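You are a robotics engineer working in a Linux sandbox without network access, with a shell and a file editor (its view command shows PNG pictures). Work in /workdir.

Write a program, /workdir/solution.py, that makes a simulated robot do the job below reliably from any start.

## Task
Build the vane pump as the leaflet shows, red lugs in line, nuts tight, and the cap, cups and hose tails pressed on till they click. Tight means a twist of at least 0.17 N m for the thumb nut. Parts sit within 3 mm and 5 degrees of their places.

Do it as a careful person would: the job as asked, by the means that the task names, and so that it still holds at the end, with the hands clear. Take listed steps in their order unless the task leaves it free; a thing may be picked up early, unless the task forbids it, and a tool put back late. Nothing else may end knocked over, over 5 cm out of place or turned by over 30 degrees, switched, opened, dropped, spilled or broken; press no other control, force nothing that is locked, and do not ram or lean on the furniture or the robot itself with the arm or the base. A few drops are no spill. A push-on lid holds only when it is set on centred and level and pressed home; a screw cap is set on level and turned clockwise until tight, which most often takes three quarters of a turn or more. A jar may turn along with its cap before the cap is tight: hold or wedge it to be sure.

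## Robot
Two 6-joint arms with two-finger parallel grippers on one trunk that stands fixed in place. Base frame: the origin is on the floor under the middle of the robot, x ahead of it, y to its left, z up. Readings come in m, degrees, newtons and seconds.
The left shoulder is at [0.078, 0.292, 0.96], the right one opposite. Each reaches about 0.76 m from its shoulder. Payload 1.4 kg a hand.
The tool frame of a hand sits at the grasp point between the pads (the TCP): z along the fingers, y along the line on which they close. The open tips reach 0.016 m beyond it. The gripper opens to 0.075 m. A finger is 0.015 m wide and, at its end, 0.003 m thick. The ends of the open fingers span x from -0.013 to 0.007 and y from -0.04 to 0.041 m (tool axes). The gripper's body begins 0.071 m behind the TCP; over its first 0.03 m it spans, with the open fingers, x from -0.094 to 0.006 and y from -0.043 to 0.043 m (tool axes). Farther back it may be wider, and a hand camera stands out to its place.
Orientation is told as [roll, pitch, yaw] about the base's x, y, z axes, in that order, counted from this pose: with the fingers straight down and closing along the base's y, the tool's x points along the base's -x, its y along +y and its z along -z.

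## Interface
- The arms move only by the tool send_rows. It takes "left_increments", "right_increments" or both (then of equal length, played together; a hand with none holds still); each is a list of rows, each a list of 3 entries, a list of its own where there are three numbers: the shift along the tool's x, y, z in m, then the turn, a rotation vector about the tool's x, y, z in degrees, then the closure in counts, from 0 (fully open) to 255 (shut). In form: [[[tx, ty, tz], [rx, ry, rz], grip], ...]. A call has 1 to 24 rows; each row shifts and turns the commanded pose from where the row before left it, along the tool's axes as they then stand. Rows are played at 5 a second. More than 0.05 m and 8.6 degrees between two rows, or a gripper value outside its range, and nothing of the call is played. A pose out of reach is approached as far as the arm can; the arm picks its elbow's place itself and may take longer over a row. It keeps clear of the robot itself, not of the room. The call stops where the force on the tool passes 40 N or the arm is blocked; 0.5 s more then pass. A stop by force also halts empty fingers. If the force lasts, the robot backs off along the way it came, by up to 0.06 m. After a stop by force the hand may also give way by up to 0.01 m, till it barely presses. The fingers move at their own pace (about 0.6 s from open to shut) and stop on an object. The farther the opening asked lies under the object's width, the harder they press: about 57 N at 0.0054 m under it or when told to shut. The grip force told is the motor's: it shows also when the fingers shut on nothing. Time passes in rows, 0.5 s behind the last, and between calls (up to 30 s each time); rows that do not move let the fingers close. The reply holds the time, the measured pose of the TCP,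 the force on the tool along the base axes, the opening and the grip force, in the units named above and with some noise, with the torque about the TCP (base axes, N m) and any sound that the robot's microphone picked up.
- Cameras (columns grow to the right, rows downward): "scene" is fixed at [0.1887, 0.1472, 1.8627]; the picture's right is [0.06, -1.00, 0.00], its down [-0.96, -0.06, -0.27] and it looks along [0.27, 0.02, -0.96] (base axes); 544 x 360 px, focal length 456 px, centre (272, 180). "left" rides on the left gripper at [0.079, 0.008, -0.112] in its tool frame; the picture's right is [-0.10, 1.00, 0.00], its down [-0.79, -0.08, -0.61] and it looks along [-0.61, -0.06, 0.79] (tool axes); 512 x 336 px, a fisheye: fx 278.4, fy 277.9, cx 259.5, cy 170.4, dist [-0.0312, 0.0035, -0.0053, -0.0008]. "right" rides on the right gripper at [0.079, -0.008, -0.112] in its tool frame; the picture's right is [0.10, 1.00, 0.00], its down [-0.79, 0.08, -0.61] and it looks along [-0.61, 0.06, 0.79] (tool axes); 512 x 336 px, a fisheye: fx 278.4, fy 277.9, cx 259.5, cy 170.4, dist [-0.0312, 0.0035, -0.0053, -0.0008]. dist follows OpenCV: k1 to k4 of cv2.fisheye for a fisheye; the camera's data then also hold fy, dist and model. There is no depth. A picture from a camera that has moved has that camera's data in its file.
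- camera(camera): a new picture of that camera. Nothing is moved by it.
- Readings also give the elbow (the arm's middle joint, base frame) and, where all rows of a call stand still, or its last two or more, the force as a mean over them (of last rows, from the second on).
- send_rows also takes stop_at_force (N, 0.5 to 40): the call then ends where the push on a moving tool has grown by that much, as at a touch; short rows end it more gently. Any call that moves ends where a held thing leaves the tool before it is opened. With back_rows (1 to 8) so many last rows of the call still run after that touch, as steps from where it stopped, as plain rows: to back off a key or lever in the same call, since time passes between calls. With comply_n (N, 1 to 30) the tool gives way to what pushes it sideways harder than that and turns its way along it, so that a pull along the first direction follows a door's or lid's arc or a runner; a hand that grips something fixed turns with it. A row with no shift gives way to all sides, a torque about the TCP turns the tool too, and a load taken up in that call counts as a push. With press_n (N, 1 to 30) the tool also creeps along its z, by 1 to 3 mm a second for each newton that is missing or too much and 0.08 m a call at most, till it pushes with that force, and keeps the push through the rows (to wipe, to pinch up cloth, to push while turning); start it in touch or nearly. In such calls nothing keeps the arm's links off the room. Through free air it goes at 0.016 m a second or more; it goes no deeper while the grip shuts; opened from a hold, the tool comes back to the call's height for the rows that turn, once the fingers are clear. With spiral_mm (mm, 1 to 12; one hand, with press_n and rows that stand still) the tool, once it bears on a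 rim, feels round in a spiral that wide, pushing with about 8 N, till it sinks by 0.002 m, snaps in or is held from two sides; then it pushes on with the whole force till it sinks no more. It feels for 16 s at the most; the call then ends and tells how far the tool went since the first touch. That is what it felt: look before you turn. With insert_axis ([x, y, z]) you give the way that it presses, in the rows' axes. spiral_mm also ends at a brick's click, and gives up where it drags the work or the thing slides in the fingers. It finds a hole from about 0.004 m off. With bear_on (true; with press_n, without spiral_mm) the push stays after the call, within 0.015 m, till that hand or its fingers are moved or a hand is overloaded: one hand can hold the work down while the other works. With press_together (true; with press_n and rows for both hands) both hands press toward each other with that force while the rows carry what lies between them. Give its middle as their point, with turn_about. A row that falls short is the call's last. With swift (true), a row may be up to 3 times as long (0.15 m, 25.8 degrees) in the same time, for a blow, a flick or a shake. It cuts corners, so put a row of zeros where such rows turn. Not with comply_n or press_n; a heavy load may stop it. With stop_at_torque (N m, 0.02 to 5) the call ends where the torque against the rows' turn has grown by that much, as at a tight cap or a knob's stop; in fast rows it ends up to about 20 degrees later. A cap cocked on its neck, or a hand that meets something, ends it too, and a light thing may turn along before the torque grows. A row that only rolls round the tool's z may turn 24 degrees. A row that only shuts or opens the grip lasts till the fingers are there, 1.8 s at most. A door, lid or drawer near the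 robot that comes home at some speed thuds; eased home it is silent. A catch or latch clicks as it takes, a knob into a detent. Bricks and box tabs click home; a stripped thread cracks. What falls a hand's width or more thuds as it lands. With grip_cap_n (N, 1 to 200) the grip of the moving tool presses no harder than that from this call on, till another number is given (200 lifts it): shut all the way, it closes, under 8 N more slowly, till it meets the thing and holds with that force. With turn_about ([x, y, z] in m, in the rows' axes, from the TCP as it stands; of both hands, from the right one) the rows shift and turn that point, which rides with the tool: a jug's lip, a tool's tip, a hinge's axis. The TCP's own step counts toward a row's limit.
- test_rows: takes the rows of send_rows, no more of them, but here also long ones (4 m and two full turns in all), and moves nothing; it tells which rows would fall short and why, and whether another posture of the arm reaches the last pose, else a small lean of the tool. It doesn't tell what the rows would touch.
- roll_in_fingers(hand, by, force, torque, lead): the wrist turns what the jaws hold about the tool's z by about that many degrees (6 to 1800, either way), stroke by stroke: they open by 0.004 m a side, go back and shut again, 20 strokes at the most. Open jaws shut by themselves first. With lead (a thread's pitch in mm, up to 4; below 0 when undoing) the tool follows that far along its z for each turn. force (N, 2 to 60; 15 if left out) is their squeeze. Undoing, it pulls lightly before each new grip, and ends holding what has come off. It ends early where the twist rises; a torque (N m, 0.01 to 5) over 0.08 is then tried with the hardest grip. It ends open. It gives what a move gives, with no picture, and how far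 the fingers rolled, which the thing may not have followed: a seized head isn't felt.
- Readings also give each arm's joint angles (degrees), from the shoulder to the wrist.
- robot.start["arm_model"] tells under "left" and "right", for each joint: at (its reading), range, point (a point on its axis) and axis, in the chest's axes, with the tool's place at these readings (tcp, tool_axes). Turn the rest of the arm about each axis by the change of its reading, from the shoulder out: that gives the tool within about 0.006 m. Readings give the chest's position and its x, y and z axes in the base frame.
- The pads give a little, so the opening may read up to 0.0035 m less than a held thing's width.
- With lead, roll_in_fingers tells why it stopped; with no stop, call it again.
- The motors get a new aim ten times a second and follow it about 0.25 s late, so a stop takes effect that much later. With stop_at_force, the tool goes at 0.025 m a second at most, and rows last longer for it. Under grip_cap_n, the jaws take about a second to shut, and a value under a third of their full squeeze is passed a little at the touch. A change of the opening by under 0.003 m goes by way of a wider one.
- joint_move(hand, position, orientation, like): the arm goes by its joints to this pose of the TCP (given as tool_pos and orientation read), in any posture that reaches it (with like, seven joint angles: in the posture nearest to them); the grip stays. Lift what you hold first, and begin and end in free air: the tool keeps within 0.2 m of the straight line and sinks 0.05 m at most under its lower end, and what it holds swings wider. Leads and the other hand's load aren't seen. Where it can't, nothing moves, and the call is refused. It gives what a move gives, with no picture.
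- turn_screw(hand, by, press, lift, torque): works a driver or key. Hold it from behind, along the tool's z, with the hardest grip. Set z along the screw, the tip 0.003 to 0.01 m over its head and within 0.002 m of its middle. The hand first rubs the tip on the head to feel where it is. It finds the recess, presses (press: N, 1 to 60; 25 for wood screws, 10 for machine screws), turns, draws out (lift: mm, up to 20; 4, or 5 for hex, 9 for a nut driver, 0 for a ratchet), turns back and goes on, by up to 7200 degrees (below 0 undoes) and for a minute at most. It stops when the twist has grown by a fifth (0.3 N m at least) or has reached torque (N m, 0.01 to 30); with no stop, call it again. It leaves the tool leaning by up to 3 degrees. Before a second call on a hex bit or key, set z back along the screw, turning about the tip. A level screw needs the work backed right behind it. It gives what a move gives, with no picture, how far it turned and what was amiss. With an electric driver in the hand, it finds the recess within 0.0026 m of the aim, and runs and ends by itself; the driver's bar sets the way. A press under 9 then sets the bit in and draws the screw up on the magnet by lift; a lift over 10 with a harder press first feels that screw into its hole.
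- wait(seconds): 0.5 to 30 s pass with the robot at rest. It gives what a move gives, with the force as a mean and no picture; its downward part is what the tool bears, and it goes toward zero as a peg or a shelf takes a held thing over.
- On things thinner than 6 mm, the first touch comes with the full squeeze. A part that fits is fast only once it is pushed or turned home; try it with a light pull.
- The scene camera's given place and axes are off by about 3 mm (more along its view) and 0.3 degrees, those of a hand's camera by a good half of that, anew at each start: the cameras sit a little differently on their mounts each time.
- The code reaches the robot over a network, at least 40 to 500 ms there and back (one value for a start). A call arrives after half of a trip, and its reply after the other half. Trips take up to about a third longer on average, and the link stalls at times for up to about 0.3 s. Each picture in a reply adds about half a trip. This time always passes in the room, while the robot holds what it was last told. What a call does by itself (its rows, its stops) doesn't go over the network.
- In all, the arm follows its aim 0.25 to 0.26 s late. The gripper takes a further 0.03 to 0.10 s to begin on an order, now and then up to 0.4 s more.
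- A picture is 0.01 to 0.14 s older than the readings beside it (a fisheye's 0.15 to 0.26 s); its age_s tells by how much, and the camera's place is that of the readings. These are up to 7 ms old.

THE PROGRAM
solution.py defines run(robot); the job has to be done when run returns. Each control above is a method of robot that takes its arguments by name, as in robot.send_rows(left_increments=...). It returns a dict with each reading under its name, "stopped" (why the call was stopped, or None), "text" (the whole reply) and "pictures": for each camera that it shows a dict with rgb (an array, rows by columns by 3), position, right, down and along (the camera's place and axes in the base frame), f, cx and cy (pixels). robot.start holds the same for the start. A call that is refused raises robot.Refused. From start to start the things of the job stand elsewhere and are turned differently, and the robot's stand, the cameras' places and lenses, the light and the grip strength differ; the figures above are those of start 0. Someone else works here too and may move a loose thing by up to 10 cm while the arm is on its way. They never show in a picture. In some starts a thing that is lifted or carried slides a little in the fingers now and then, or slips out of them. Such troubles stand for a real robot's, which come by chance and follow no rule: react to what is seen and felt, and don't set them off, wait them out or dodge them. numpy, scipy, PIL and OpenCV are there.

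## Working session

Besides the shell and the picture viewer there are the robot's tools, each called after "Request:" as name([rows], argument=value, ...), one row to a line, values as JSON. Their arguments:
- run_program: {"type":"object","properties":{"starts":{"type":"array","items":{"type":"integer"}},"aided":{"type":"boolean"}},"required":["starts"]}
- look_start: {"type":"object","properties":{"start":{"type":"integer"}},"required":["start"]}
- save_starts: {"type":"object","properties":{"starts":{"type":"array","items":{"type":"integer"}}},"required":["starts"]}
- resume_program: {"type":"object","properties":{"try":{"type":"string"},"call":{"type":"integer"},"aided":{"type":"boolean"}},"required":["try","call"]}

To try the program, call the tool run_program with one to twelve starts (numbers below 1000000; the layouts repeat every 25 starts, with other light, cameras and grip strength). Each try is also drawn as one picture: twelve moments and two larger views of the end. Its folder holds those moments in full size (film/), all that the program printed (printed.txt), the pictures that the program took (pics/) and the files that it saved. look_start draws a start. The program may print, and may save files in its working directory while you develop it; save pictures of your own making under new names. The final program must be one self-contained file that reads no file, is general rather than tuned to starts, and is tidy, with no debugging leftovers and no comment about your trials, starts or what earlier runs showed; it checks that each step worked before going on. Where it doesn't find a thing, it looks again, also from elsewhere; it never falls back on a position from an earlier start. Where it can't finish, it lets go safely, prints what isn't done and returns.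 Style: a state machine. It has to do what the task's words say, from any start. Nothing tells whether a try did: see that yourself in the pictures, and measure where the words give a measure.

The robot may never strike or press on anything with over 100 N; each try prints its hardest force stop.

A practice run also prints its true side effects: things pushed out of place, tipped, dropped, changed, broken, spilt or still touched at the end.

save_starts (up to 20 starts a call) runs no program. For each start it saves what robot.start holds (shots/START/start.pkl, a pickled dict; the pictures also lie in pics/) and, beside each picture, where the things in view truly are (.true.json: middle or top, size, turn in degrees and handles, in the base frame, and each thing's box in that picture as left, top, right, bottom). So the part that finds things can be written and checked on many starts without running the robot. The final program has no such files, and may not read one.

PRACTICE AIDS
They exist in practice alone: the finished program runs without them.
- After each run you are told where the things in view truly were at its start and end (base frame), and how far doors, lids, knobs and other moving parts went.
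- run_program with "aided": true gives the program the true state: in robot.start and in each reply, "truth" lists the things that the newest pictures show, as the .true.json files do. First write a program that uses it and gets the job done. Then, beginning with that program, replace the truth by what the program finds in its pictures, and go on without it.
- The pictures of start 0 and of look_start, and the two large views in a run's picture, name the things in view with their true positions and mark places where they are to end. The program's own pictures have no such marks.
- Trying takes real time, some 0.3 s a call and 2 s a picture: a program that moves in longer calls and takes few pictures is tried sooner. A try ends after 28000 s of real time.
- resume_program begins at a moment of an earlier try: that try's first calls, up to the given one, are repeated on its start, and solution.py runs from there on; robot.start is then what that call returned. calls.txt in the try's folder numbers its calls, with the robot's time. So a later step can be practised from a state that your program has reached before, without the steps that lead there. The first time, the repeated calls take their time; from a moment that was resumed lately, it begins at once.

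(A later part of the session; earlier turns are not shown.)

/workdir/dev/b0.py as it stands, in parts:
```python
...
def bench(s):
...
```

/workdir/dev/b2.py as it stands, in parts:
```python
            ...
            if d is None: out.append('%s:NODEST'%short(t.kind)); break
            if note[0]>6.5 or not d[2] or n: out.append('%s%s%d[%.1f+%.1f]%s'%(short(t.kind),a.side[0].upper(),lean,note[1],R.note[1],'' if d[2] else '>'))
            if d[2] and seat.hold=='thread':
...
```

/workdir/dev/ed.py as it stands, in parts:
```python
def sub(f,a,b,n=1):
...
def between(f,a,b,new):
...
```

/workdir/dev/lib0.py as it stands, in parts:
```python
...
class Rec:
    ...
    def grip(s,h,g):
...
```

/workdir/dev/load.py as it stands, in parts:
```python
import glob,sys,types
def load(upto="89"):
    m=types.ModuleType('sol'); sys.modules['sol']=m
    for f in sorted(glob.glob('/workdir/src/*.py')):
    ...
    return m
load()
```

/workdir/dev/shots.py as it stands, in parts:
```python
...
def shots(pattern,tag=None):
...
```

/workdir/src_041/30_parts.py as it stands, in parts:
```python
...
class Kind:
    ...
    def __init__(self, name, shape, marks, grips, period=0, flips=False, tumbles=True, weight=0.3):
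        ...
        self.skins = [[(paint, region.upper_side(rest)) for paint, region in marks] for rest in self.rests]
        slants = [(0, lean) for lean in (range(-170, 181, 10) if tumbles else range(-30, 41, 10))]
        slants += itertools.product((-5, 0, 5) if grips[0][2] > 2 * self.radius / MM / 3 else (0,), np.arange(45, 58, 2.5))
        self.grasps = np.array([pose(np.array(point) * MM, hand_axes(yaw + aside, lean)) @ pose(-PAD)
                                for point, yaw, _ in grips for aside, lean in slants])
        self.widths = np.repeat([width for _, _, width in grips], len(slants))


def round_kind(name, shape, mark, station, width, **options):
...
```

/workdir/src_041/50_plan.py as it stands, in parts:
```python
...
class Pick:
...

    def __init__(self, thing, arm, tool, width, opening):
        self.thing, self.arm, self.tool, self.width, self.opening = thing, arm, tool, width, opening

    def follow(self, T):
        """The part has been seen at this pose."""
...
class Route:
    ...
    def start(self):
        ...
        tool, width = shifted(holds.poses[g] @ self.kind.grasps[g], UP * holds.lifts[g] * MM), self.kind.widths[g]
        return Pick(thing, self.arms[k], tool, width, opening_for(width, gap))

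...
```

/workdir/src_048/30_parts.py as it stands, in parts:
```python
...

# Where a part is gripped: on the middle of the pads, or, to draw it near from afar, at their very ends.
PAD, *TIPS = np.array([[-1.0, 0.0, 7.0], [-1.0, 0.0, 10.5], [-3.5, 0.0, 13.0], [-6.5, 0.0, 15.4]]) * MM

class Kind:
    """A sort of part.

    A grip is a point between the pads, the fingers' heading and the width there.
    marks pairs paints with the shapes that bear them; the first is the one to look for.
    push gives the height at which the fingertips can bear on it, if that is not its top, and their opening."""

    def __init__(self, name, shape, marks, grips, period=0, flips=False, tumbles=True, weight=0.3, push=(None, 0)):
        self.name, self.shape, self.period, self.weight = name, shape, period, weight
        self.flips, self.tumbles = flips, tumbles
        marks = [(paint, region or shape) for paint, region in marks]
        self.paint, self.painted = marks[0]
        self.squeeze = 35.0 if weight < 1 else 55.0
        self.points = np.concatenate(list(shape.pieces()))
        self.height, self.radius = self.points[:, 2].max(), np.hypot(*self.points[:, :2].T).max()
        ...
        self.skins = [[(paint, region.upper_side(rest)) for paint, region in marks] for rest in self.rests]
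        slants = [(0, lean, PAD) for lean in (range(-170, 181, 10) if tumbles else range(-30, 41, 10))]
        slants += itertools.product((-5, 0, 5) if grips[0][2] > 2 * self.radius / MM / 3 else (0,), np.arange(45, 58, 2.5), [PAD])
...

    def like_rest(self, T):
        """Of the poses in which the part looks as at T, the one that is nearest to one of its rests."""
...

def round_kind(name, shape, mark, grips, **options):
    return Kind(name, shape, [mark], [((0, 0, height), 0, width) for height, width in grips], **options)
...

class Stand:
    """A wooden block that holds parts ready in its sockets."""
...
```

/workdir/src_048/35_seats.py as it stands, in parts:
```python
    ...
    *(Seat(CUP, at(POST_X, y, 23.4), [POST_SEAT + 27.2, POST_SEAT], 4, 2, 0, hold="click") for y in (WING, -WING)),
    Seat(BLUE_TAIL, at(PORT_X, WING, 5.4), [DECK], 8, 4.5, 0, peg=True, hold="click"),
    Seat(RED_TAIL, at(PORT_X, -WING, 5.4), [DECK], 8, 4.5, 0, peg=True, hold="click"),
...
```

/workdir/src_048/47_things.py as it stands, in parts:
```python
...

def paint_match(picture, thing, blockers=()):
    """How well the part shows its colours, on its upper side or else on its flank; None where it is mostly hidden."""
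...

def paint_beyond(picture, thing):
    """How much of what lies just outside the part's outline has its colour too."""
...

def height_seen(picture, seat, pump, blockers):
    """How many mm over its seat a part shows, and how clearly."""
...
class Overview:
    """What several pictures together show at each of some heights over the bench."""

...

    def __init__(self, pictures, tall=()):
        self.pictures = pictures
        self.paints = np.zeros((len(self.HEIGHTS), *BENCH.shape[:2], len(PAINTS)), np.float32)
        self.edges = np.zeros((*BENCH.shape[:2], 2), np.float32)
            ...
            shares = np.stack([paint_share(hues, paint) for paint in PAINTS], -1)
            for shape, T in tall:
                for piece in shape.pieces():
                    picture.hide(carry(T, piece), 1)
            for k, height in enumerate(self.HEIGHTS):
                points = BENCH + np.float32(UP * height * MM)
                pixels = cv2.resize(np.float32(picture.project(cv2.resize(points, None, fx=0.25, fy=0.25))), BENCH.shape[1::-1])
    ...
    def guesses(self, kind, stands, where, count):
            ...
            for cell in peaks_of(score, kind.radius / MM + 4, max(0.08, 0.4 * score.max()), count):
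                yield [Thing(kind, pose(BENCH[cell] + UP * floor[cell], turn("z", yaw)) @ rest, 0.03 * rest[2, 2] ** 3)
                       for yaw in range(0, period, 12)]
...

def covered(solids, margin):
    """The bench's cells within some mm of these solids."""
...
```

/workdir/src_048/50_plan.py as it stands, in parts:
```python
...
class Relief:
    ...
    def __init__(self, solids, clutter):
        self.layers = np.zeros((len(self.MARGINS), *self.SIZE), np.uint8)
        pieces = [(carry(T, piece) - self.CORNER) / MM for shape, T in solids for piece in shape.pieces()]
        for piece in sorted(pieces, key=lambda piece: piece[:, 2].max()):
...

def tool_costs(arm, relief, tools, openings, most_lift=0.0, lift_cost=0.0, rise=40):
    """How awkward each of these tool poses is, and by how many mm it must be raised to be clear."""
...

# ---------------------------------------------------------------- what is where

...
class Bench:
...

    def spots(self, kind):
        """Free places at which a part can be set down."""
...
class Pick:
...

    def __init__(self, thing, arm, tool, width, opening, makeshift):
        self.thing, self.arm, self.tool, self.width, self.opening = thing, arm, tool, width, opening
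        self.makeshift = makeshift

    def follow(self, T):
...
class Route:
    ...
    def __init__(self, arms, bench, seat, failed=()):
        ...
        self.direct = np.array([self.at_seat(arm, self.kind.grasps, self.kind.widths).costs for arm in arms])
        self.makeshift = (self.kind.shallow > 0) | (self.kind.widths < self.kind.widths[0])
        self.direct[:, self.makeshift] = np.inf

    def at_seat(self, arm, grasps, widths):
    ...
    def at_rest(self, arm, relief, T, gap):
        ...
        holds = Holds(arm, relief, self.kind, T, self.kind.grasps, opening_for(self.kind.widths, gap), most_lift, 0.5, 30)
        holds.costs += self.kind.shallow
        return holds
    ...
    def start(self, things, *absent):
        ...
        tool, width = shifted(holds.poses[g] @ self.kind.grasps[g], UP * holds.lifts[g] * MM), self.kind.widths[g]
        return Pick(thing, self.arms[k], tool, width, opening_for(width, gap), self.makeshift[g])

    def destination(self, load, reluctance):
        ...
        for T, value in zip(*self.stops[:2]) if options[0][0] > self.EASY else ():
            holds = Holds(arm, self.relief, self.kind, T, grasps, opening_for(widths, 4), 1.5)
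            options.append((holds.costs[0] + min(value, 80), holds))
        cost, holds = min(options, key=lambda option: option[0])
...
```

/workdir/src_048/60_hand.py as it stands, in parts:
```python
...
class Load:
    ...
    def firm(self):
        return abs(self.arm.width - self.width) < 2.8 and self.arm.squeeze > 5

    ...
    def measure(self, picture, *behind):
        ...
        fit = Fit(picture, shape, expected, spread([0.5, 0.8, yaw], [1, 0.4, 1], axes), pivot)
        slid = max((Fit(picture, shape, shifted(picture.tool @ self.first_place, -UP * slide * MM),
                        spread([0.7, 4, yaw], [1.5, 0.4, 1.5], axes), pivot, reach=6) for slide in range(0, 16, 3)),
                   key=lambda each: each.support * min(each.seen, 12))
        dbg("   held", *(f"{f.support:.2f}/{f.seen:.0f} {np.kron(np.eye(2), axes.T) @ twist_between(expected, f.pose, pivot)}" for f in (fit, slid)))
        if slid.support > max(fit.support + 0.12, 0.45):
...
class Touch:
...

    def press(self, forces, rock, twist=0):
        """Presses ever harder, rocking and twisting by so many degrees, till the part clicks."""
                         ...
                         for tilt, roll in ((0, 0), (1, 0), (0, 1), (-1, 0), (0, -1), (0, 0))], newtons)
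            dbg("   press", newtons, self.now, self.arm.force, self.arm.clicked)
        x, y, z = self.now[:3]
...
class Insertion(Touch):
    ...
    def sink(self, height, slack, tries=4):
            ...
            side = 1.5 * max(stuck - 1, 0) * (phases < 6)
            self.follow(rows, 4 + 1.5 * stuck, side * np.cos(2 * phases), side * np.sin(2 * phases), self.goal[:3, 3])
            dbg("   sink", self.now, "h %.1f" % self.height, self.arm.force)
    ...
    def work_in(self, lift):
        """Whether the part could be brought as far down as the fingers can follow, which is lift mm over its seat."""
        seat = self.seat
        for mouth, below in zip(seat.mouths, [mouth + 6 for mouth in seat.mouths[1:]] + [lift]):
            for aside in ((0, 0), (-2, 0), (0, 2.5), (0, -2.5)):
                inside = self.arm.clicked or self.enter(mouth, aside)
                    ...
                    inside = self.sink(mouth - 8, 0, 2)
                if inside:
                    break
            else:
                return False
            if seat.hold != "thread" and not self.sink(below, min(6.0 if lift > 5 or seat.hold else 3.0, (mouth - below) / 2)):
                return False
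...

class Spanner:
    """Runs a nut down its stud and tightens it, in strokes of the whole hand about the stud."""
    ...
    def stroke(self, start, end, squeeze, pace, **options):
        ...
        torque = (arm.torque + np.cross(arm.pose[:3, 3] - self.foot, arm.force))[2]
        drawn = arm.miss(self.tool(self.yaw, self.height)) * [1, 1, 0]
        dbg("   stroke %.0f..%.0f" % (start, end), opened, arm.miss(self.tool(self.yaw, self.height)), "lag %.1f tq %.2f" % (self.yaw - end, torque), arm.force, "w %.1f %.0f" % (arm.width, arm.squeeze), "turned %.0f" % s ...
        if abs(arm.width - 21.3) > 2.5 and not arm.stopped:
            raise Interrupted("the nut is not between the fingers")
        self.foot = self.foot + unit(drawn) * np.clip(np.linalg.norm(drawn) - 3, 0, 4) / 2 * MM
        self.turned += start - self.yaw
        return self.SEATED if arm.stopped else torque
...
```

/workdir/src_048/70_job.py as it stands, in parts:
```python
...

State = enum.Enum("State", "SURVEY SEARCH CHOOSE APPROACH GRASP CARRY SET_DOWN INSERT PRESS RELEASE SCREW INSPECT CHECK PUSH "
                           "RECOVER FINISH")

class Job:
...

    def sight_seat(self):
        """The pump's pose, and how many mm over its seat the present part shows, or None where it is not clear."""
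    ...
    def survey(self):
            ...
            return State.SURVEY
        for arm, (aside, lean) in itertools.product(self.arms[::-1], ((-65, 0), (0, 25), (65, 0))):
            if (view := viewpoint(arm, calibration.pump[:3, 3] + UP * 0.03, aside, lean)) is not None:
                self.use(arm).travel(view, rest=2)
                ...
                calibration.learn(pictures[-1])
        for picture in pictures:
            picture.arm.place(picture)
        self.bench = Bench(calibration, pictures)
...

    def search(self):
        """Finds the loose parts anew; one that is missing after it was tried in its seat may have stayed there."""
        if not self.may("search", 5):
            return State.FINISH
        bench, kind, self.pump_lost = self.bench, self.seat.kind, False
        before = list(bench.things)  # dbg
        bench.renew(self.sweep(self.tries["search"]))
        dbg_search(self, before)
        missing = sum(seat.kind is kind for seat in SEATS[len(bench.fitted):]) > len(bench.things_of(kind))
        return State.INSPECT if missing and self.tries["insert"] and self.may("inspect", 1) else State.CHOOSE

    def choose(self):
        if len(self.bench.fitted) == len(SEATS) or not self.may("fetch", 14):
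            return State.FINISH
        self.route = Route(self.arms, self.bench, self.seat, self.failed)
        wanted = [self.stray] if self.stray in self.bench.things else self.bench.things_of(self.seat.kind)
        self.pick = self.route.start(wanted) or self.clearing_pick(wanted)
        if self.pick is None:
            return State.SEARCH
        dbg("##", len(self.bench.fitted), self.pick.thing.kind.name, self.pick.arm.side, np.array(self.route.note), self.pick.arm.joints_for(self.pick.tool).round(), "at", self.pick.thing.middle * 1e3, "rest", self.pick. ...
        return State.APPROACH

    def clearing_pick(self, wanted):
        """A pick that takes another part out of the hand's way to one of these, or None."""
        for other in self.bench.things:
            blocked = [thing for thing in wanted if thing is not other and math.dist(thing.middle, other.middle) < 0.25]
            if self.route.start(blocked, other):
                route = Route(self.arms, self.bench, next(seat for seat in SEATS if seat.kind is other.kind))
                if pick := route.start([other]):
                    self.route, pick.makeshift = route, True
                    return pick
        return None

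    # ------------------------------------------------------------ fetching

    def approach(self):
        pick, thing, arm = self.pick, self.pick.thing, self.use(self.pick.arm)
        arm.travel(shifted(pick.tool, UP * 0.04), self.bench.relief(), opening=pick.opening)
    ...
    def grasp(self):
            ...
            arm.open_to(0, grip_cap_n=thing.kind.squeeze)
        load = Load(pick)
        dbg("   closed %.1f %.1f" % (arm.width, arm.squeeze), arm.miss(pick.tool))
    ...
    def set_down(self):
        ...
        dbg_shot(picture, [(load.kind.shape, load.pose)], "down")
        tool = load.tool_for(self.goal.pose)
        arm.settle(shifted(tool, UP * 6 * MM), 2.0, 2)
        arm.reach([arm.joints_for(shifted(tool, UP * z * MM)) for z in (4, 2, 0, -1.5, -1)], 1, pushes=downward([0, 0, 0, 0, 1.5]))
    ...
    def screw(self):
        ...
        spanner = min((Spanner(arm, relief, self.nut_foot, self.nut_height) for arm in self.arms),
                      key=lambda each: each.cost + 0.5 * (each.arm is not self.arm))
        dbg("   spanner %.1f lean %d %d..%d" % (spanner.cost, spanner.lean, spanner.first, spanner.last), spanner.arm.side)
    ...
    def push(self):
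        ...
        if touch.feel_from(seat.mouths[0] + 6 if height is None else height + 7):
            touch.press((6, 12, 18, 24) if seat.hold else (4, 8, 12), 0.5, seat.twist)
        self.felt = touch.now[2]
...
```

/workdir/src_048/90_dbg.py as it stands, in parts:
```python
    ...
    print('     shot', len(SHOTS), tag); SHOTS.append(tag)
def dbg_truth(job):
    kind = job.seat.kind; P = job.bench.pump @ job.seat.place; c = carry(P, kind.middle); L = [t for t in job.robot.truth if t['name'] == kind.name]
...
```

```bash
cd /workdir/dev; cat > p1.py <<'EOF'
from ed import *
# ---- parts
between('30_parts.py','# Where a part is gripped: on the middle','class Kind:','''# The middle of the pads, where a part is gripped.
PAD = np.array([-1.0, 0.0, 7.0]) * MM


''')
sub('30_parts.py','''    A grip is a point between the pads, the fingers' heading and the width there.
''','''    A grip is a point between the pads, the fingers' heading, the width there and a cost for a poor hold.
''')
sub('30_parts.py','''    def __init__(self, name, shape, marks, grips, period=0, flips=False, tumbles=True, weight=0.3, push=(None, 0)):
        self.name, self.shape, self.period, self.weight = name, shape, period, weight
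''','''    def __init__(self, name, shape, marks, grips, period=0, flips=False, tumbles=True, weight=0.3, squeeze=35.0,
                 push=(None, 0)):
        self.name, self.shape, self.period, self.weight, self.squeeze = name, shape, period, weight, squeeze
''')
sub('30_parts.py','''        self.squeeze = 35.0 if weight < 1 else 55.0
''','')
between('30_parts.py','        slants = [(0, lean, PAD) for lean','    def like_rest','''        slants = [(0, lean) for lean in (range(-170, 181, 10) if tumbles else range(-30, 41, 10))]
        slants += itertools.product((-5, 0, 5) if grips[0][2] > 2 * self.radius / MM / 3 else (0,), np.arange(45, 58, 2.5))
        self.grasps = np.array([pose(np.array(point) * MM, hand_axes(yaw + aside, lean)) @ pose(-PAD)
                                for point, yaw, _, _ in grips for aside, lean in slants])
        self.widths, self.poor = np.repeat([grip[2:] for grip in grips], len(slants), 0).T

''')
between('30_parts.py','def round_kind','class Stand:','''def round_kind(name, shape, mark, heights, width, **options):
    return Kind(name, shape, [mark], [((0, 0, height), 0, width, 2 * k) for k, height in enumerate(heights)], **options)


DOWEL = round_kind("dowel pin", lathe([(3.9, 0, 28)]), ("steel", None), [23], 7.8, flips=True, squeeze=55.0)
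NUT = round_kind("thumb nut", lathe([(5.9, 0, 12.2), (10.8, 12.2, 23.6)], 3.1, 3.1), ("brass", tube(3, 11, 12.2, 24)),
                 [19, 14], 22)
FILTER = round_kind("felt filter", lathe([(10.9, 0, 25.5)], 4.4, 4.4), ("felt", tube(4.4, 11, 0, 26)), [20], 22,
                    flips=True, push=(None, 10))
CAP = round_kind("bearing cap", lathe([(22.4, 0, 22, 1.4), (11, 22, 35, 1.4)], 0, 19), ("black", None), [32], 22)
CUP = round_kind("filter cup", lathe([(17.4, 0, 41, 2.5)], 0, 14), ("orange", None), [30], 35, push=(None, 6))
BLUE_TAIL, RED_TAIL = (round_kind(colour + " hose tail", lathe([(4.8, 0, 12), (9.8, 12, 26, 1.2), (4.1, 26, 43)], 2.6, 2.6),
                                  (colour, tube(4.4, 10, 12, 26)), [25], 19.6, squeeze=55.0, push=(26, 11))
                       for colour in ("blue", "red"))
BEARING = round_kind("ball bearing", lathe([(15, 0, 8.3)], 5.1).circle(0, 0, 12.3, 8.3).circle(0, 0, 7.75, 8.3),
                     ("seal", tube(7.4, 12.6, 0, 8.6)), [12], 30, tumbles=False, push=(None, 16))
VANE = Kind("carbon vane", Shape(1.5).prism(rectangle(-8.4, 8.4, -2.4, 2.4), 0, 29), [("black", None)],
            [((x, 0, 26), 0, 4.8, 0) for x in (0, -4, 4)] + [((0, 0, 25), 90, 16.8, 0)], 180, flips=True)
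ROTOR = Kind("slotted rotor", rotor_shape(), [("iron", tube(8, 28.5, 0, 30))],
             [((0, 0, 23), yaw, 57, 0) for yaw in range(0, 90, 15)], 90, tumbles=False, weight=4.7, squeeze=55.0,
             push=(None, 30))
RING = Kind("cylinder ring", ring_shape(), [("steel", tube(33, 50, 0, 30)), ("red", Shape().prism(LUG, 20, 29.3))],
            [((*flat(a)[:2] * BOLT_CIRCLE, 22), a + side, 17, 0) for a in range(0, 360, 15) if abs(a - 180) > 15
             for side in (90, -90)], 360, tumbles=False, weight=3.5, squeeze=55.0, push=(None, 73))
PLATE = Kind("end plate", plate_shape(), [("steel", tube(8, 50, 0, 8)), ("red", Shape().prism(LUG, 0, 7.3))],
             [((SHAFT_X, 0, 18.5), yaw, 37.2, 0) for yaw in range(0, 360, 15)], 360, tumbles=False, weight=1.8,
             squeeze=55.0, push=(None, 31))


''')
sub('35_seats.py','[DECK], 8, 4.5, 0, peg=True','[DECK], 8, 4.5, 2, peg=True',2)
# ---- plan
between('50_plan.py','def tool_costs','# ---------------------------------------------------------------- what is where','''def tool_costs(arm, relief, tools, openings, most_lift=0.0, lift_cost=0.0, rise=40, roll=12):
    """How awkward each of these tool poses is, and by how many mm it must be raised to be clear.

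    The line on which the fingers close may slope by roll degrees."""
    costs, lifts = np.full(len(tools), np.inf), np.zeros(len(tools))
    level = np.flatnonzero((np.abs(tools[:, 2, 1]) < math.sin(math.radians(roll))) & (tools[:, 2, 2] < -0.2))
    q, high = arm.rough_joints(tools[level]), arm.rough_joints(shifted(tools[level], UP * rise * MM))
    room, bend = np.minimum(joint_room(q), joint_room(high)), np.minimum(q, high)[:, 2] - LOWEST[2]
    lean = np.degrees(np.arctan2(-tools[level, 2, 0], -tools[level, 2, 2]))
    across = np.maximum(-SIGN[arm.side] * tools[level, 1, 3] - 0.05, 0) / 0.1
    strain = (((lean - 15) / 30) ** 2 + ((q[:, 4] - 90) / 45) ** 2 + (q[:, 5] / 110) ** 2 + across ** 2
              + sum(np.maximum(1 - left / ample, 0) ** 2 * cost for left, ample, cost in ((room, 15, 2), (bend, 35, 2), (bend, 23, 12))))
    openings = np.broadcast_to(openings, len(tools))[level]
    for opening in np.unique(openings):
        chosen = (openings == opening) & (room > 0)
        needs = np.maximum(relief.depths(tools[level[chosen]], hand_points(arm.side, opening)) + 1, 0)
        options = np.where(needs <= most_lift, needs * lift_cost + [[5], [2], [0.6], [0]], np.inf)
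        costs[level[chosen]] = strain[chosen] + options.min(0)
        lifts[level[chosen]] = np.take_along_axis(needs, options.argmin(0)[None], 0)[0]
    return costs, lifts


''')
sub('50_plan.py','''        self.makeshift = (self.kind.shallow > 0) | (self.kind.widths < self.kind.widths[0])
        self.direct[:, self.makeshift] = np.inf
''','')
sub('50_plan.py','holds.costs += self.kind.shallow','holds.costs += self.kind.poor')
sub('50_plan.py','opening_for(width, gap), self.makeshift[g])','opening_for(width, gap))')
sub('50_plan.py','''    def __init__(self, thing, arm, tool, width, opening, makeshift):
        self.thing, self.arm, self.tool, self.width, self.opening = thing, arm, tool, width, opening
        self.makeshift = makeshift
''','''    def __init__(self, thing, arm, tool, width, opening):
        self.thing, self.arm, self.tool, self.width, self.opening = thing, arm, tool, width, opening
        self.makeshift = False
''')
sub('50_plan.py','''            holds = Holds(arm, self.relief, self.kind, T, grasps, opening_for(widths, 4), 1.5)
            options.append((holds.costs[0] + min(value, 80), holds))''','''            holds = Holds(arm, self.relief, self.kind, T, grasps, opening_for(widths, 4), 2.5 if T[2, 2] ** 2 > 0.5 else 4.0, 0.5)
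            options.append((holds.costs[0] + min(value, 80), holds))''')
sub('70_job.py','''        tool = load.tool_for(self.goal.pose)
        arm.settle(shifted(tool, UP * 6 * MM), 2.0, 2)''','''        tool = load.tool_for(shifted(self.goal.pose, UP * max(self.goal.lift - 2, 0) * MM))
        arm.settle(shifted(tool, UP * 6 * MM), 2.0, 2)''')
EOF
python p1.py && python build.py && sed -i "s/out.append('%s%s%d\[%.1f+%.1f\]%s'%(short(t.kind),a.side\[0\].upper(),lean,/out.append('%s%s%d\/q%d[%.1f+%.1f]%s'%(short(t.kind),a.side[0].upper(),lean,a.joints_for(tool)[2],/" b2.py && (python b2.py 'range(0,25,2)' | grep -v fingertips > /tmp/b2a.txt & python b2.py 'range(1,25,2)' | grep -v fingertips > /tmp/b2b.txt; wait; sort -n /tmp/b2a.txt /tmp/b2b.txt)
```

```text
2487 lines
0 9s push-pin29 push-pin29 rinL10/q69[0.3+inf]> rinL20/q131[0.2+2.0] push-rin29 push-van40 vanL29/q83[0.7+9.0] push-van29 plaL29/q51[0.4+inf]> plaL29/q121[0.4+0.8] push-pla29 (40:110) push-nut40 (50:80) nutR10/q73[0.7+inf]> nutR-30/q88[2.4+3.1] (40:80) push-nut29 push-bea29 push-cap29 push-fil29 push-cup29 push-blu29 push-red29
1 9s push-pin29 push-pin29 push-rot29 push-rin29 push-van40 vanL40/q128[1.2+8.6] push-van29 pla:NONE(792,324;seat 0.7) push-pla29 (40:100) push-nut40 (45:90) (35:80) push-nut29 push-bea29 push-cap29 push-fil29 cupL57/q41[5.5+3.8] push-cup29 push-blu29 push-red29
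2 10s (30:120) push-nut29 (0:140) (35:100) filR20/q59[0.0+inf]> filL20/q104[0.0+0.6] push-fil29 cupR10/q73[0.0+inf]> cupL10/q91[0.0+1.0] push-cup29 push-blu29
3 13s vanL10/q134[0.6+inf]> vanL20/q124[0.1+3.8] vanL10/q134[0.6+inf]> vanL20/q124[0.1+2.6] vanL0/q122[0.3+inf]> vanR10/q120[0.2+3.7] (25:140) (10:100) (0:140) push-red29
4 11s push-pin40 push-pin29 push-rot29 push-rin29 vanL10/q73[0.3+inf]> vanR29/q128[0.3+4.1] push-van40 vanL55/q140[2.7+10.5] push-van29 push-van29 vanL10/q81[0.4+inf]> vanR40/q140[0.7+5.6] push-van29 plaL40/q56[0.8+inf]> plaR29/q75[1.1+1.0] push-pla29 (45:100) push-nut40 (35:130) push-nut29 (30:90) push-bea29 push-cap29 push-fil29 push-cup29 bluR0/q60[1.1+inf]> bluR-30/q77[2.6+2.5] push-blu29 push-red29
5 7s vanL10/q136[0.0+inf]> vanR10/q99[0.2+3.7] (20:140) (15:100) (0:140) push-red29
6 8s push-pin29 push-pin29 push-rot29 push-rin29 push-van40 vanL40/q136[1.4+5.8] push-van29 push-van29 vanL40/q130[0.9+9.6] push-van29 push-pla29 (50:80) push-nut40 (30:100) (35:90) push-nut29 push-bea29 push-cap29 push-fil29 push-cup29 push-blu29 push-red29
7 10s push-pin29 push-pin29 push-rot29 rinL40/q83[1.0+inf]> rinL47/q61[1.8+5.4] push-rin29 push-van29 vanL29/q134[0.5+7.2] push-van29 plaL10/q72[0.3+inf]> plaL29/q116[0.4+0.6] push-pla29 (45:100) push-nut40 (15:110) (30:100) push-bea29 push-cap29 push-blu29 push-red29
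8 6s (30:120) push-nut29 (30:80) (5:130) push-blu29
9 8s (15:140) (35:80) (5:140) push-blu29
10 9s (10:140) (0:140) (30:110)
11 8s (10:140) (0:140) (30:110) push-blu29
12 8s (25:130) push-nut29 (0:140) (30:100) push-fil29 push-cup29 push-blu29
13 7s (20:140) (0:140) (30:110) push-blu29
14 6s push-van29 push-pla29 (35:110) push-nut29 (25:140) (10:120) push-cap29 cupR47/q160[2.2+4.8] push-blu29 push-red29
15 7s vanL10/q128[0.0+inf]> vanR10/q99[0.2+3.7] (20:140) (10:100) (0:140) push-red29
16 10s push-pin40 pinR55/q38[9.8+2.8] push-pin29 push-rot29 push-rin29 vanL10/q116[0.2+inf]> vanR29/q107[0.3+4.7] push-van40 vanL50/q156[2.7+9.8] push-van29 push-van29 vanL10/q127[0.4+inf]> vanR40/q121[0.7+6.4] push-van29 push-pla29 (45:90) push-nut40 (40:130) push-nut29 (30:90) push-nut29 push-bea29 push-cap29 push-fil29 fil:NONE(774,-422;seat 0.7) push-fil29 push-cup29 push-cup29 push-blu29 push-red29
17 8s push-rin29 push-van29 push-pla29 (40:110) push-nut29 (35:140) (10:130) push-bea29 push-cap29 push-blu29 push-red29
18 8s (20:140) (0:140) (0:140) push-red29
19 7s (25:130) push-nut29 (50:110) (35:100) push-fil29 push-cup29 push-blu29
20 8s push-van29 vanL10/q137[0.3+inf]> vanR20/q126[0.0+2.5] vanL10/q140[0.4+inf]> vanR20/q126[0.0+3.9] (35:110) push-nut29 (20:140) (15:120) push-cap29 push-blu29 push-red29
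21 6s (40:110) (40:80) (10:120) push-blu29
22 5s pinR29/q46[0.6+inf]> pinL20/q112[0.0+0.6] push-pin29 push-van29 push-van29 push-pla29 (40:110) push-nut29 (55:80) (40:80) push-nut29 push-bea29 push-cap29 push-fil29 push-cup29 push-blu29 push-red29
23 6s push-pin29 push-rot29 push-rin29 push-van29 push-van29 push-pla29 (40:100) push-nut29 (35:130) nutL50/q109[5.2+inf]> nutL-30/q140[3.2+3.2] (35:140) push-bea29 push-cap29 push-red29
24 6s (10:140) (40:70) (15:120) cupR10/q97[0.0+inf]> cupL10/q105[0.0+1.0] push-blu29
```

```bash
cd /workdir/dev; cat > p2.py <<'EOF'
from ed import *
# ---- things
between('47_things.py','def paint_match','def paint_beyond','''def paint_on(picture, thing, paint, skin, blockers):
    """A list of how well these points of a part show a paint, which is empty where they are mostly hidden."""
    eye, points = picture.eye[:3, 3], carry(thing.pose, skin)
    shown = picture.shows(picture.project(points)) & ~thing.kind.shape.hides(skin, carry(inverse(thing.pose), eye), -MM)
    for shape, T in blockers:
        shown &= ~shape.hides(carry(inverse(T), points), carry(inverse(T), eye))
    return [paint_at(picture, picture.project(points[shown]), paint)] if shown.mean() > 0.3 else []


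def paint_match(picture, thing, blockers=()):
    """How well the part shows its colours, on its upper side or else on its flank; None where it is mostly hidden."""
    kind, facing = thing.kind, heading(carry(inverse(thing.pose), picture.eye[:3, 3]))
    main, *others = (paint_on(picture, thing, *mark, blockers) for mark in kind.skins[thing.rest])
    for _, _, r, z0, z1, *_ in kind.painted.rounds[:1] if kind.tumbles and thing.rest == 0 else ():
        flank = np.array([flat(facing + a) * r + UP * z for a in range(-40, 41, 20) for z in np.linspace(z0, z1, 6)[1:-1]])
        main += paint_on(picture, thing, kind.paint, flank, blockers)
    return max(main) * (0.7 + 0.3 * min(sum(others, []), default=max(main))) if main else None


''')
sub('47_things.py','''def height_seen(''','''def find_lug(picture, thing, blockers):
    """Like a glimpse at a part with a red lug whose place is known, but which may be turned any way."""
    turns = [Thing(thing.kind, turned_about(thing.pose, turn("z", yaw), thing.middle)) for yaw in range(0, 360, 8)]
    scores = np.array([best_shifts(picture, *each.solid, 4, blockers)[0][0] for each in turns])
    peaks = np.flatnonzero((scores >= np.roll(scores, 1)) & (scores >= np.roll(scores, -1)))
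    found = [glimpse(picture, turns[k], 2, 4, blockers) for k in {0, *peaks[np.argsort(-scores[peaks])][:6]}]
    dbg("   lug", *("%.0f:%.2f+%.2f" % (twist_between(thing.pose, s.pose, s.middle)[2], f.support, sum(paint_on(picture, s, *thing.kind.skins[0][1], blockers))) for s, f in found))
    return max(found, key=lambda entry: entry[1].support + sum(paint_on(picture, entry[0], *thing.kind.skins[0][1], blockers)) / 10)


def height_seen(''')
sub('47_things.py','''    """What several pictures together show at each of some heights over the bench."""''',
'''    """What several pictures together show at each of some heights over a level, leaving out known solids that rise above it."""''')
sub('47_things.py','''    def __init__(self, pictures, tall=()):
        self.pictures = pictures
''','''    def __init__(self, pictures, solids, level=0.0):
        self.pictures, self.ground = pictures, BENCH + np.float32(UP * level * MM)
''')
sub('47_things.py','''            for shape, T in tall:
                for piece in shape.pieces():
                    picture.hide(carry(T, piece), 1)
''','''            for piece in pieces_of(solids, level + 2):
                picture.hide(piece, 1)
''')
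sub('47_things.py','points = BENCH + np.float32(UP * height * MM)','points = self.ground + np.float32(UP * height * MM)')
sub('47_things.py','pose(BENCH[cell] + UP * floor[cell]','pose(self.ground[cell] + UP * floor[cell]')
between('47_things.py','def covered(',None,'''def pieces_of(solids, above=0.0):
    """Corner points of the convex pieces of these solids that rise more than so many mm over the bench."""
    pieces = (carry(T, piece) for shape, T in solids for piece in shape.pieces())
    return [piece for piece in pieces if piece[:, 2].max() > TABLE + above * MM]


def covered(solids, margin, above=0.0):
    """The bench's cells within some mm of such pieces."""
    cells = np.zeros(BENCH.shape[:2], np.uint8)
    for piece in pieces_of(solids, above):
        corners = (piece - BENCH[0, 0])[:, 1::-1] / CELL
        cv2.fillConvexPoly(cells, cv2.convexHull(np.round(corners * 8).astype(np.int32)), 1, shift=3)
    return widened(cells > 0, margin)
''')
sub('50_plan.py','pieces = [(carry(T, piece) - self.CORNER) / MM for shape, T in solids for piece in shape.pieces()]','pieces = [(piece - self.CORNER) / MM for piece in pieces_of(solids)]')
sub('50_plan.py','''    def spots(self, kind):''','''    def find_fallen(self, pictures, seat):
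        """A part for this seat that lies on one of the pump's level faces, or None."""
        solids, found = self.pump_solids(), []
        for level in (DECK, HOUSING, LID, LID + 8):
            face = covered(solids, 0, level - 2) & ~covered(solids, 1, level + 2)
            if face.sum() > 150:
                found += Overview(pictures, solids, level).things([seat.kind] * 2, [], solids, face * 1.0)
        axis = (self.pump @ seat.place)[:2, 3]
        found = [thing for thing in found if abs(thing.pose[2, 2]) < 0.5 or math.dist(thing.middle[:2], axis) > 5 * MM]
        dbg("   fallen", *(f"{thing.score:.2f} r{thing.rest} {(thing.middle - [0, 0, TABLE]) / MM}" for thing in found))
        return max(found, key=lambda thing: thing.score, default=None)

    def spots(self, kind):''')
# ---- hand
sub('60_hand.py','return abs(self.arm.width - self.width) < 2.8 and','return -3.5 < self.arm.width - self.width < 2.8 and')
between('60_hand.py','        slid = max((Fit(','        dbg("   held"','''        guesses = [shifted(picture.tool @ self.first_place, -UP * slide * MM) for slide in range(0, 16, 3)]
        guesses += [turned_about(expected, from_rotvec(axes[:, 1] * math.radians(angle)), pivot)
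                    for angle in (-45, -30, -15, 15, 30, 45) if self.kind.tumbles]
        slid = max((Fit(picture, shape, guess, spread([0.7, 4, yaw], [1.5, 0.4, 1.5], axes), pivot, reach=6) for guess in guesses),
                   key=lambda each: each.support * min(each.seen, 12))
''')
between('60_hand.py','    def press(self, forces, rock','            dbg("   press"','''    def press(self, forces, rock, twist=0, stir=0.0):
        """Presses ever harder till the part clicks, rocking and twisting by so many degrees; stir is the sideways share."""
        round_about = np.array([(0, 0), (1, 0), (0, 1), (-1, 0), (0, -1), (0, 0)])
        for newtons in forces:
            if self.arm.clicked:
                break
            x, y, z = self.now[:3]
            self.follow([(x, y, z, rock * tilt, twist * roll, rock * roll) for tilt, roll in round_about],
                        newtons, *(stir * newtons * round_about.T))
''')
sub('70_job.py','touch.press((6, 12, 18, 24) if seat.hold else (4, 8, 12), 0.5, seat.twist)','touch.press((6, 12, 18, 24) if seat.hold else (4, 8, 12), 0.5, seat.twist, 0 if seat.hold else 0.3)')
sub('60_hand.py','self.follow(rows, 4 + 1.5 * stuck, side','self.follow(rows, np.minimum(np.arange(1, 9), 4) + 1.5 * stuck, side')
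sub('60_hand.py','''        seat = self.seat
        for mouth, below in''','''        seat = self.seat
        lift += 4 * (seat.peg and lift > 10)
        for mouth, below in''')
sub('60_hand.py','''                if inside:
                    break
            else:
                return False
''','''                if inside or math.hypot(*self.now[:2]) > 8:
                    break
            if not inside:
                return False
''')
sub('60_hand.py','''        drawn = arm.miss(self.tool(self.yaw, self.height)) * [1, 1, 0]
''','''        *drawn, risen = arm.miss(self.tool(self.yaw, self.height))
''')
sub('60_hand.py','''        self.foot = self.foot + unit(drawn) * np.clip(np.linalg.norm(drawn) - 3, 0, 4) / 2 * MM
''','''        if abs(risen) < 3:
            self.foot = self.foot + unit(np.r_[drawn, 0]) * np.clip(math.hypot(*drawn) - 3, 0, 4) / 2 * MM
        elif abs(risen) > 6 and self.first > self.last + 45:
            self.last += 15
''')
sub('70_job.py','each.cost + 0.5 * (each.arm','each.cost + 0.2 * (each.arm')
sub('60_hand.py','''class Spanner:''','''class Tow(Touch):
    """Draws a part that no hand can grip toward an arm, bearing on it with the closed fingertips."""

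    LENGTH = 66

    def __init__(self, thing, *touch):
        super().__init__(*touch)
        self.thing = thing

    @classmethod
    def easiest(cls, arms, bench, things):
        """The best tow of one of these parts, or None. Rolled on its side, the hand can lean more and reach farther."""
        relief, options = bench.relief(), []
        for thing, arm in itertools.product(things, arms):
            others, kind, facing = bench.relief(thing), thing.kind, heading(thing.middle - arm_axis(arm.side))
            top = thing.middle + flat(facing) * (-BOLT_CIRCLE * MM if kind in (RING, PLATE) else kind.radius / 4)
            top[2] += relief.depths(pose(top)[None], np.zeros((1, 3)))[0, 0] * MM
            tools = np.array([pose(top, hand_axes(facing + aside, lean) @ turn("z", roll))
                              @ at(*flat(-roll)[:2] * [-PAD_SIDE, -3], -PAD_END)
                              for aside in (0, -15, 15) for lean in range(20, 76, 5) for roll in (0, -90, 90)])
            for aside in (0, -20, 20, -40, 40):
                way = np.outer(np.linspace(0, cls.LENGTH, 12), -flat(facing + aside) * MM) + 3 * MM * UP
                costs = np.max([tool_costs(arm, others if k else relief, shifted(tools, way[k]), 0, rise=20, roll=90)[0]
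                                for k in (0, 4, 8, 11)], 0)
                crowded = others.depths(np.array([shifted(thing.pose, step) for step in way]), kind.points).max(1) > 0
                if not crowded[0] and np.isfinite(costs.min()):
                    tow = cls(thing, arm, tools[costs.argmin()], top, -flat(facing + aside))
                    options.append((costs.min() + crowded.sum() + abs(aside) / 30, tow))
        dbg("   tows", *("%.1f" % each[0] for each in options))
        return min(options, key=lambda option: option[0], default=(0, None))[1]

    def pull(self, middle):
        """middle is where the part has been seen last."""
        self.seated, self.pivot = shifted(self.seated, middle - self.thing.middle), self.pivot + middle - self.thing.middle
        if self.feel_from(8):
            (x, y, z), down = self.now[:3], 3 + 1.5 * self.thing.kind.weight
            dbg("   landed", self.now, self.arm.joints.round())
            self.follow([(x + step, y, z) for step in np.linspace(0, self.LENGTH, 22)], down, 0.5 * down)
            dbg("   pulled", self.now, self.arm.force)
            self.arm.ease()


class Spanner:''')
# ---- job
sub('70_job.py','''"SURVEY SEARCH CHOOSE APPROACH GRASP CARRY SET_DOWN INSERT PRESS RELEASE SCREW INSPECT CHECK PUSH "
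                           "RECOVER FINISH")''','''"SURVEY SEARCH SEARCH_PUMP CHOOSE DRAW_NEAR APPROACH GRASP CARRY SET_DOWN INSERT PRESS RELEASE "
                           "SCREW INSPECT CHECK PUSH RECOVER FINISH")''')
sub('70_job.py','''    def sight_seat(self):''','''    def views_around(self, pump):
        """Near pictures of the pump from all sides that the arms can reach."""
        for arm, (aside, lean) in itertools.product(self.arms[::-1], ((-65, 0), (0, 25), (65, 0))):
            if (view := viewpoint(arm, pump[:3, 3] + UP * 0.03, aside, lean)) is not None:
                self.use(arm).travel(view, self.bench and self.bench.relief(), rest=2)
                yield arm.picture()

    def sight_seat(self):''')
between('70_job.py','        for arm, (aside, lean) in itertools.product(self.arms[::-1], ((-65, 0), (0, 25), (65, 0))):\n            if (view := viewpoint(arm, calibration','        for picture in pictures:\n            picture.arm.place','''        for picture in self.views_around(calibration.pump):
            pictures.append(picture)
            calibration.learn(picture)
''')
between('70_job.py','    def search(self):','    def clearing_pick','''    def search(self):
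        """Finds the loose parts anew."""
        if not self.may("search", 7):
            return State.FINISH
        bench, kind, self.pump_lost = self.bench, self.seat.kind, False
        before = list(bench.things)  # dbg
        bench.renew(self.sweep(self.tries["search"]))
        dbg_search(self, before)
        missing = sum(seat.kind is kind for seat in SEATS[len(bench.fitted):]) > len(bench.things_of(kind))
        return State.SEARCH_PUMP if missing else State.CHOOSE

    def search_pump(self):
        """A missing part may have fallen onto the pump, or have stayed in its seat when it was tried there."""
        pictures = list(self.views_around(self.bench.pump))
        self.stray = self.bench.find_fallen(pictures, self.seat)
        dbg_shots(pictures, self.stray)
        if self.stray:
            self.bench.things.append(self.stray)
            return State.CHOOSE
        return State.INSPECT if self.tries["insert"] and self.may("inspect", 1) else State.CHOOSE

    def choose(self):
        if len(self.bench.fitted) == len(SEATS) or not self.may("fetch", 16):
            return State.FINISH
        self.route = Route(self.arms, self.bench, self.seat, self.failed)
        wanted = [self.stray] if self.stray in self.bench.things else self.bench.things_of(self.seat.kind)
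        self.pick = pick = self.route.start(wanted) or self.clearing_pick(wanted)
        if pick is None or pick.arm.joints_for(pick.tool)[2] < STRETCHED - 6:
            self.tow = Tow.easiest(self.arms, self.bench, [pick.thing] if pick else wanted)
            if self.tow and self.may("draw", 3):
                return State.DRAW_NEAR
        if pick is None:
            return State.SEARCH
        dbg("##", len(self.bench.fitted), self.pick.thing.kind.name, self.pick.arm.side, np.array(self.route.note), self.pick.arm.joints_for(self.pick.tool).round(), "at", self.pick.thing.middle * 1e3, "rest", self.pick.thing.rest, "makeshift" * int(self.pick.makeshift))
        return State.APPROACH

''')
between('70_job.py','    def approach(self):','        load = Load(pick)','''    def draw_near(self):
        tow, thing, arm = self.tow, self.tow.thing, self.use(self.tow.arm)
        arm.travel(tow.tool(0, 0, 30), self.bench.relief(), opening=0)
        picture = arm.picture()
        seen, _ = glimpse(picture, thing, 4, 5, near(self.bench.solids(thing), thing.middle))
        dbg("   tow %.2f" % seen.score, (seen.middle - thing.middle) / MM, thing.middle / MM, arm.joints.round())
        dbg_shot(picture, [seen.solid], "tow")
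        if seen.score > 0.25 or self.tries["draw"] > 1:
            tow.pull((seen if seen.score > 0.25 else thing).middle)
            arm.rise(40)
        return State.SEARCH

    def approach(self):
        """Looks at the part from over it, or from beside where something hides it from there."""
        pick, thing, arm = self.pick, self.pick.thing, self.use(self.pick.arm)
        relief, blockers = self.bench.relief(), near(self.bench.solids(thing), thing.middle)
        views = [shifted(pick.tool, UP * 0.04)] + [viewpoint(arm, thing.middle, aside, 10) for aside in (50, -50)]
        for view in (view for view in views if view is not None):
            arm.travel(view, relief, opening=pick.opening)
            picture = arm.picture()
            seen, fit = glimpse(picture, thing, 4, 5, blockers)
            dbg("   hover %.2f %.2f/%d" % (seen.score, fit.support, fit.seen), twist_between(thing.pose, seen.pose, thing.middle)[2:], "miss", arm.miss(view))
            dbg_shot(picture, [seen.solid], "hover")
            if seen.score > 0.25 or paint_match(picture, thing, blockers) is not None:
                break
        if seen.score > 0.25 and thing.kind in (RING, PLATE):
            seen, fit = find_lug(picture, seen, blockers)
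        if seen.score <= 0.25:
            return State.SEARCH
        change = twist_between(thing.pose, seen.pose, thing.middle)
        pick.follow(seen.pose)
        self.doubt = fit.doubt
        if np.linalg.norm(change[3:]) > 7 or abs(change[2]) > 8:
            return State.CHOOSE
        if view is not views[0]:
            arm.travel(shifted(pick.tool, UP * 0.04), relief)
        return State.GRASP

    def grasp(self):
        pick, thing, arm = self.pick, self.pick.thing, self.arm
        arm.settle(shifted(pick.tool, UP * 0.03), 3.0)
        arm.settle(pick.tool, 2.2, 2)
        picture = arm.picture()
        fit = Fit(picture, thing.kind.shape, thing.pose, self.doubt + spread([0.1] * 3, [0.5] * 3), thing.middle,
                  blockers=near(self.bench.solids(thing), thing.middle))
        dbg("   at %.2f/%d" % (fit.support, fit.seen), twist_between(thing.pose, fit.pose, thing.middle)[2:])
        dbg_shot(picture, [(thing.kind.shape, fit.pose)], "at")
        if fit.support > 0.25:
            pick.follow(thing.settled(fit.pose).pose)
        if fit.support > 0.25 or self.tries["miss"]:
            if np.linalg.norm(arm.miss(pick.tool)) > 2.8:
                arm.settle(pick.tool, 2.2, 2)
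            arm.ease()
            arm.open_to(0, grip_cap_n=thing.kind.squeeze)
''')
sub('90_dbg.py','def dbg_truth','''def dbg_shots(pictures, thing):
    for p in pictures: dbg_shot(p, [thing.solid] if thing else [], 'fallen')
def dbg_truth''')
EOF
python p2.py && python build.py && cat > t1.py <<'EOF'
from b0 import *
import sol
for s,kind in ((1,PLATE),(16,FILTER),(12,BEARING),(22,NUT),(16,DOWEL),(1,CUP)):
    B,arms=bench(s); t0=time.time()
    far=max(B.things_of(kind),key=lambda t:min(math.dist(t.middle[:2],arm_axis(a.side)[:2]) for a in arms))
    tow=Tow.easiest(arms,B,[far])
    if tow is None: print(s,kind.name,'none',far.pose[:3,3]); continue
    T=tow.seated; print(s,kind.name,far.middle*1e3,tow.arm.side,'q',tow.arm.joints_for(T).round(),'lean',math.degrees(math.acos(-T[2,2])),'way',heading(tow.axes[:,0]),'top',tow.pivot*1e3,'%.1fs'%(time.time()-t0), 'low',(carry(T,hand_points(tow.arm.side,0))[:,2].min()-TABLE)*1e3)
EOF
python t1.py
```

```text
2608 lines
   tows 0.9 1.5 1.5 2.2 2.2
1 end plate [792.36 324.96 750.45] left q [  2.  72.  59.  -6.  92. -86.] lean 50.0 way -178.04809999962 top [750.89 323.55 749.  ] 0.2s low 9.514230362467014
   tows 3.6 3.3 1.8 7.7 2.4
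16 felt filter [ 774.82 -422.08  753.04] right q [-14.  83.  47. -14.  87.  90.] lean 65.0 way -169.6919747188223 top [ 777.51 -422.54  766.  ] 0.1s low 22.275129048716646
   tows 0.9 1.6 1.6 3.8 4.2
12 ball bearing [ 757.13 -185.32  744.83] right q [ 14.  76.  51.  -2.  93. -86.] lean 50.0 way -170.65840571084107 top [ 760.83 -184.71  749.  ] 0.2s low 9.51422999064011
   tows 2.1 2.7
22 thumb nut [676.3   15.46 751.11] right q [ 28.  77.  44.  17.  80. -99.] lean 45.0 way -132.8943068514939 top [678.71  16.69 763.  ] 0.2s low 23.565685696747664
   tows 3.3 5.8
16 dowel pin [643.5  -40.18 753.68] left q [26. 70. 56.  9. 87. 91.] lean 45.0 way 109.75781631029214 top [644.34 -40.67 768.  ] 0.2s low 28.565686364092624
   tows
1 filter cup none [0.68 0.11 0.74]
```

```bash
cd /workdir/dev; cat > t2.py <<'EOF'
from shots import *
import time,collections
n=0; t0=time.time(); marg=collections.defaultdict(list)
for d in shots(sys.argv[1]):
    if d['tag'] not in ('held','over','down'): continue
    kind=d['seat'].kind
    if not kind.tumbles: continue
    p=d['p']; T=d['poses'][0]
    if d['tag']=='over': p=p.without_edges(pump_shape(d['fitted']),d['poses'][1])
    pivot,axes=carry(p.tool,PAD),p.tool[:3,:3]; yaw=2 if kind.period else .5
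    fit=Fit(p,kind.shape,T,spread([.5,.8,yaw],[1,.4,1],axes),pivot)
    fs=[Fit(p,kind.shape,turned_about(T,from_rotvec(axes[:,1]*math.radians(a)),pivot),spread([.7,4,yaw],[1.5,.4,1.5],axes),pivot,reach=6) for a in (-45,-30,-15,15,30,45)]
    b=max(fs,key=lambda f:f.support*min(f.seen,12)); n+=1
    ang=(axes.T@twist_between(T,b.pose,pivot)[:3])[1]
    if abs(ang)>8: marg[kind.name].append(b.support-fit.support)
    if b.support>max(fit.support+.08,.42):
        tr=[t for t in d['truth'] if t['name']==kind.name and math.dist(t['centre'],pivot)<.04]
        print(d['f'][18:],d['tag'],kind.name,'%.2f/%d -> %.2f/%d ang %.0f'%(fit.support,fit.seen,b.support,b.seen,ang),'tilt est %.0f new %.0f'%(angle_between(T[:3,2],UP),angle_between(b.pose[:3,2],UP)),'true',[t['tilt'] for t in tr])
print(n,time.time()-t0)
for k,v in marg.items(): print(k,len(v),np.sort(v)[-5:].round(2).tolist())
EOF
python t2.py '048_start5*' > /tmp/a.txt & python t2.py '048_start[67]*' > /tmp/b.txt; wait; cat /tmp/a.txt /tmp/b.txt
```

```text
start50/s041.pkl over carbon vane 0.64/23 -> 0.84/17 ang -15 tilt est 0 new 15 true [0]
start51/s008.pkl over dowel pin 0.82/21 -> 0.91/21 ang -13 tilt est 0 new 12 true [1]
start51/s039.pkl over carbon vane 0.71/25 -> 0.80/26 ang -13 tilt est 2 new 13 true [2]
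start53/s032.pkl over carbon vane 0.53/16 -> 0.80/14 ang -29 tilt est 0 new 29 true [0]
start53/s041.pkl over carbon vane 0.67/23 -> 0.79/19 ang -15 tilt est 0 new 15 true [0]
start56/s026.pkl over carbon vane 0.73/21 -> 0.85/23 ang -14 tilt est 0 new 14 true [1]
start56/s036.pkl over carbon vane 0.71/23 -> 0.83/18 ang -15 tilt est 1 new 16 true [1]
start57/s033.pkl over carbon vane 0.50/14 -> 0.80/9 ang -30 tilt est 0 new 30 true [0]
start57/s038.pkl over carbon vane 0.46/20 -> 0.75/11 ang -15 tilt est 1 new 16 true [1]
start58/s011.pkl held dowel pin 0.50/24 -> 0.88/22 ang -14 tilt est 0 new 14 true [1]
start58/s037.pkl held carbon vane 0.71/32 -> 0.96/21 ang -15 tilt est 1 new 16 true [0]
start58/s042.pkl held carbon vane 0.87/31 -> 0.98/32 ang -11 tilt est 0 new 11 true [0]
start58/s120.pkl over red hose tail 0.28/96 -> 0.69/62 ang -40 tilt est 0 new 40 true [40]
start58/s121.pkl over red hose tail 0.26/85 -> 0.70/61 ang -40 tilt est 0 new 40 true [40]
start58/s122.pkl down red hose tail 0.22/103 -> 0.63/66 ang -45 tilt est 0 new 45 true [40]
197 24.00782537460327
dowel pin 30 [0.03, 0.08, 0.08, 0.1, 0.38]
carbon vane 56 [0.19, 0.24, 0.27, 0.29, 0.3]
filter cup 3 [-0.37, -0.2, -0.19]
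red hose tail 6 [-0.11, -0.11, 0.41, 0.41, 0.43]
start64/s033.pkl over carbon vane 0.62/23 -> 0.81/16 ang -15 tilt est 0 new 15 true [0]
start66/s003.pkl over dowel pin 0.88/18 -> 0.97/19 ang -11 tilt est 1 new 12 true [1]
start66/s008.pkl over dowel pin 0.73/13 -> 0.83/15 ang -14 tilt est 0 new 14 true [1]
start73/s038.pkl over carbon vane 0.45/21 -> 0.67/15 ang -14 tilt est 0 new 15 true [0]
157 20.12213110923767
dowel pin 22 [0.06, 0.07, 0.07, 0.08, 0.09]
carbon vane 44 [0.03, 0.04, 0.06, 0.19, 0.22]
felt filter 3 [-0.29, 0.02, 0.03]
red hose tail 5 [-0.3, -0.27, 0.02, 0.05, 0.09]
bearing cap 2 [-0.31, -0.27]
thumb nut 1 [-0.3]
```

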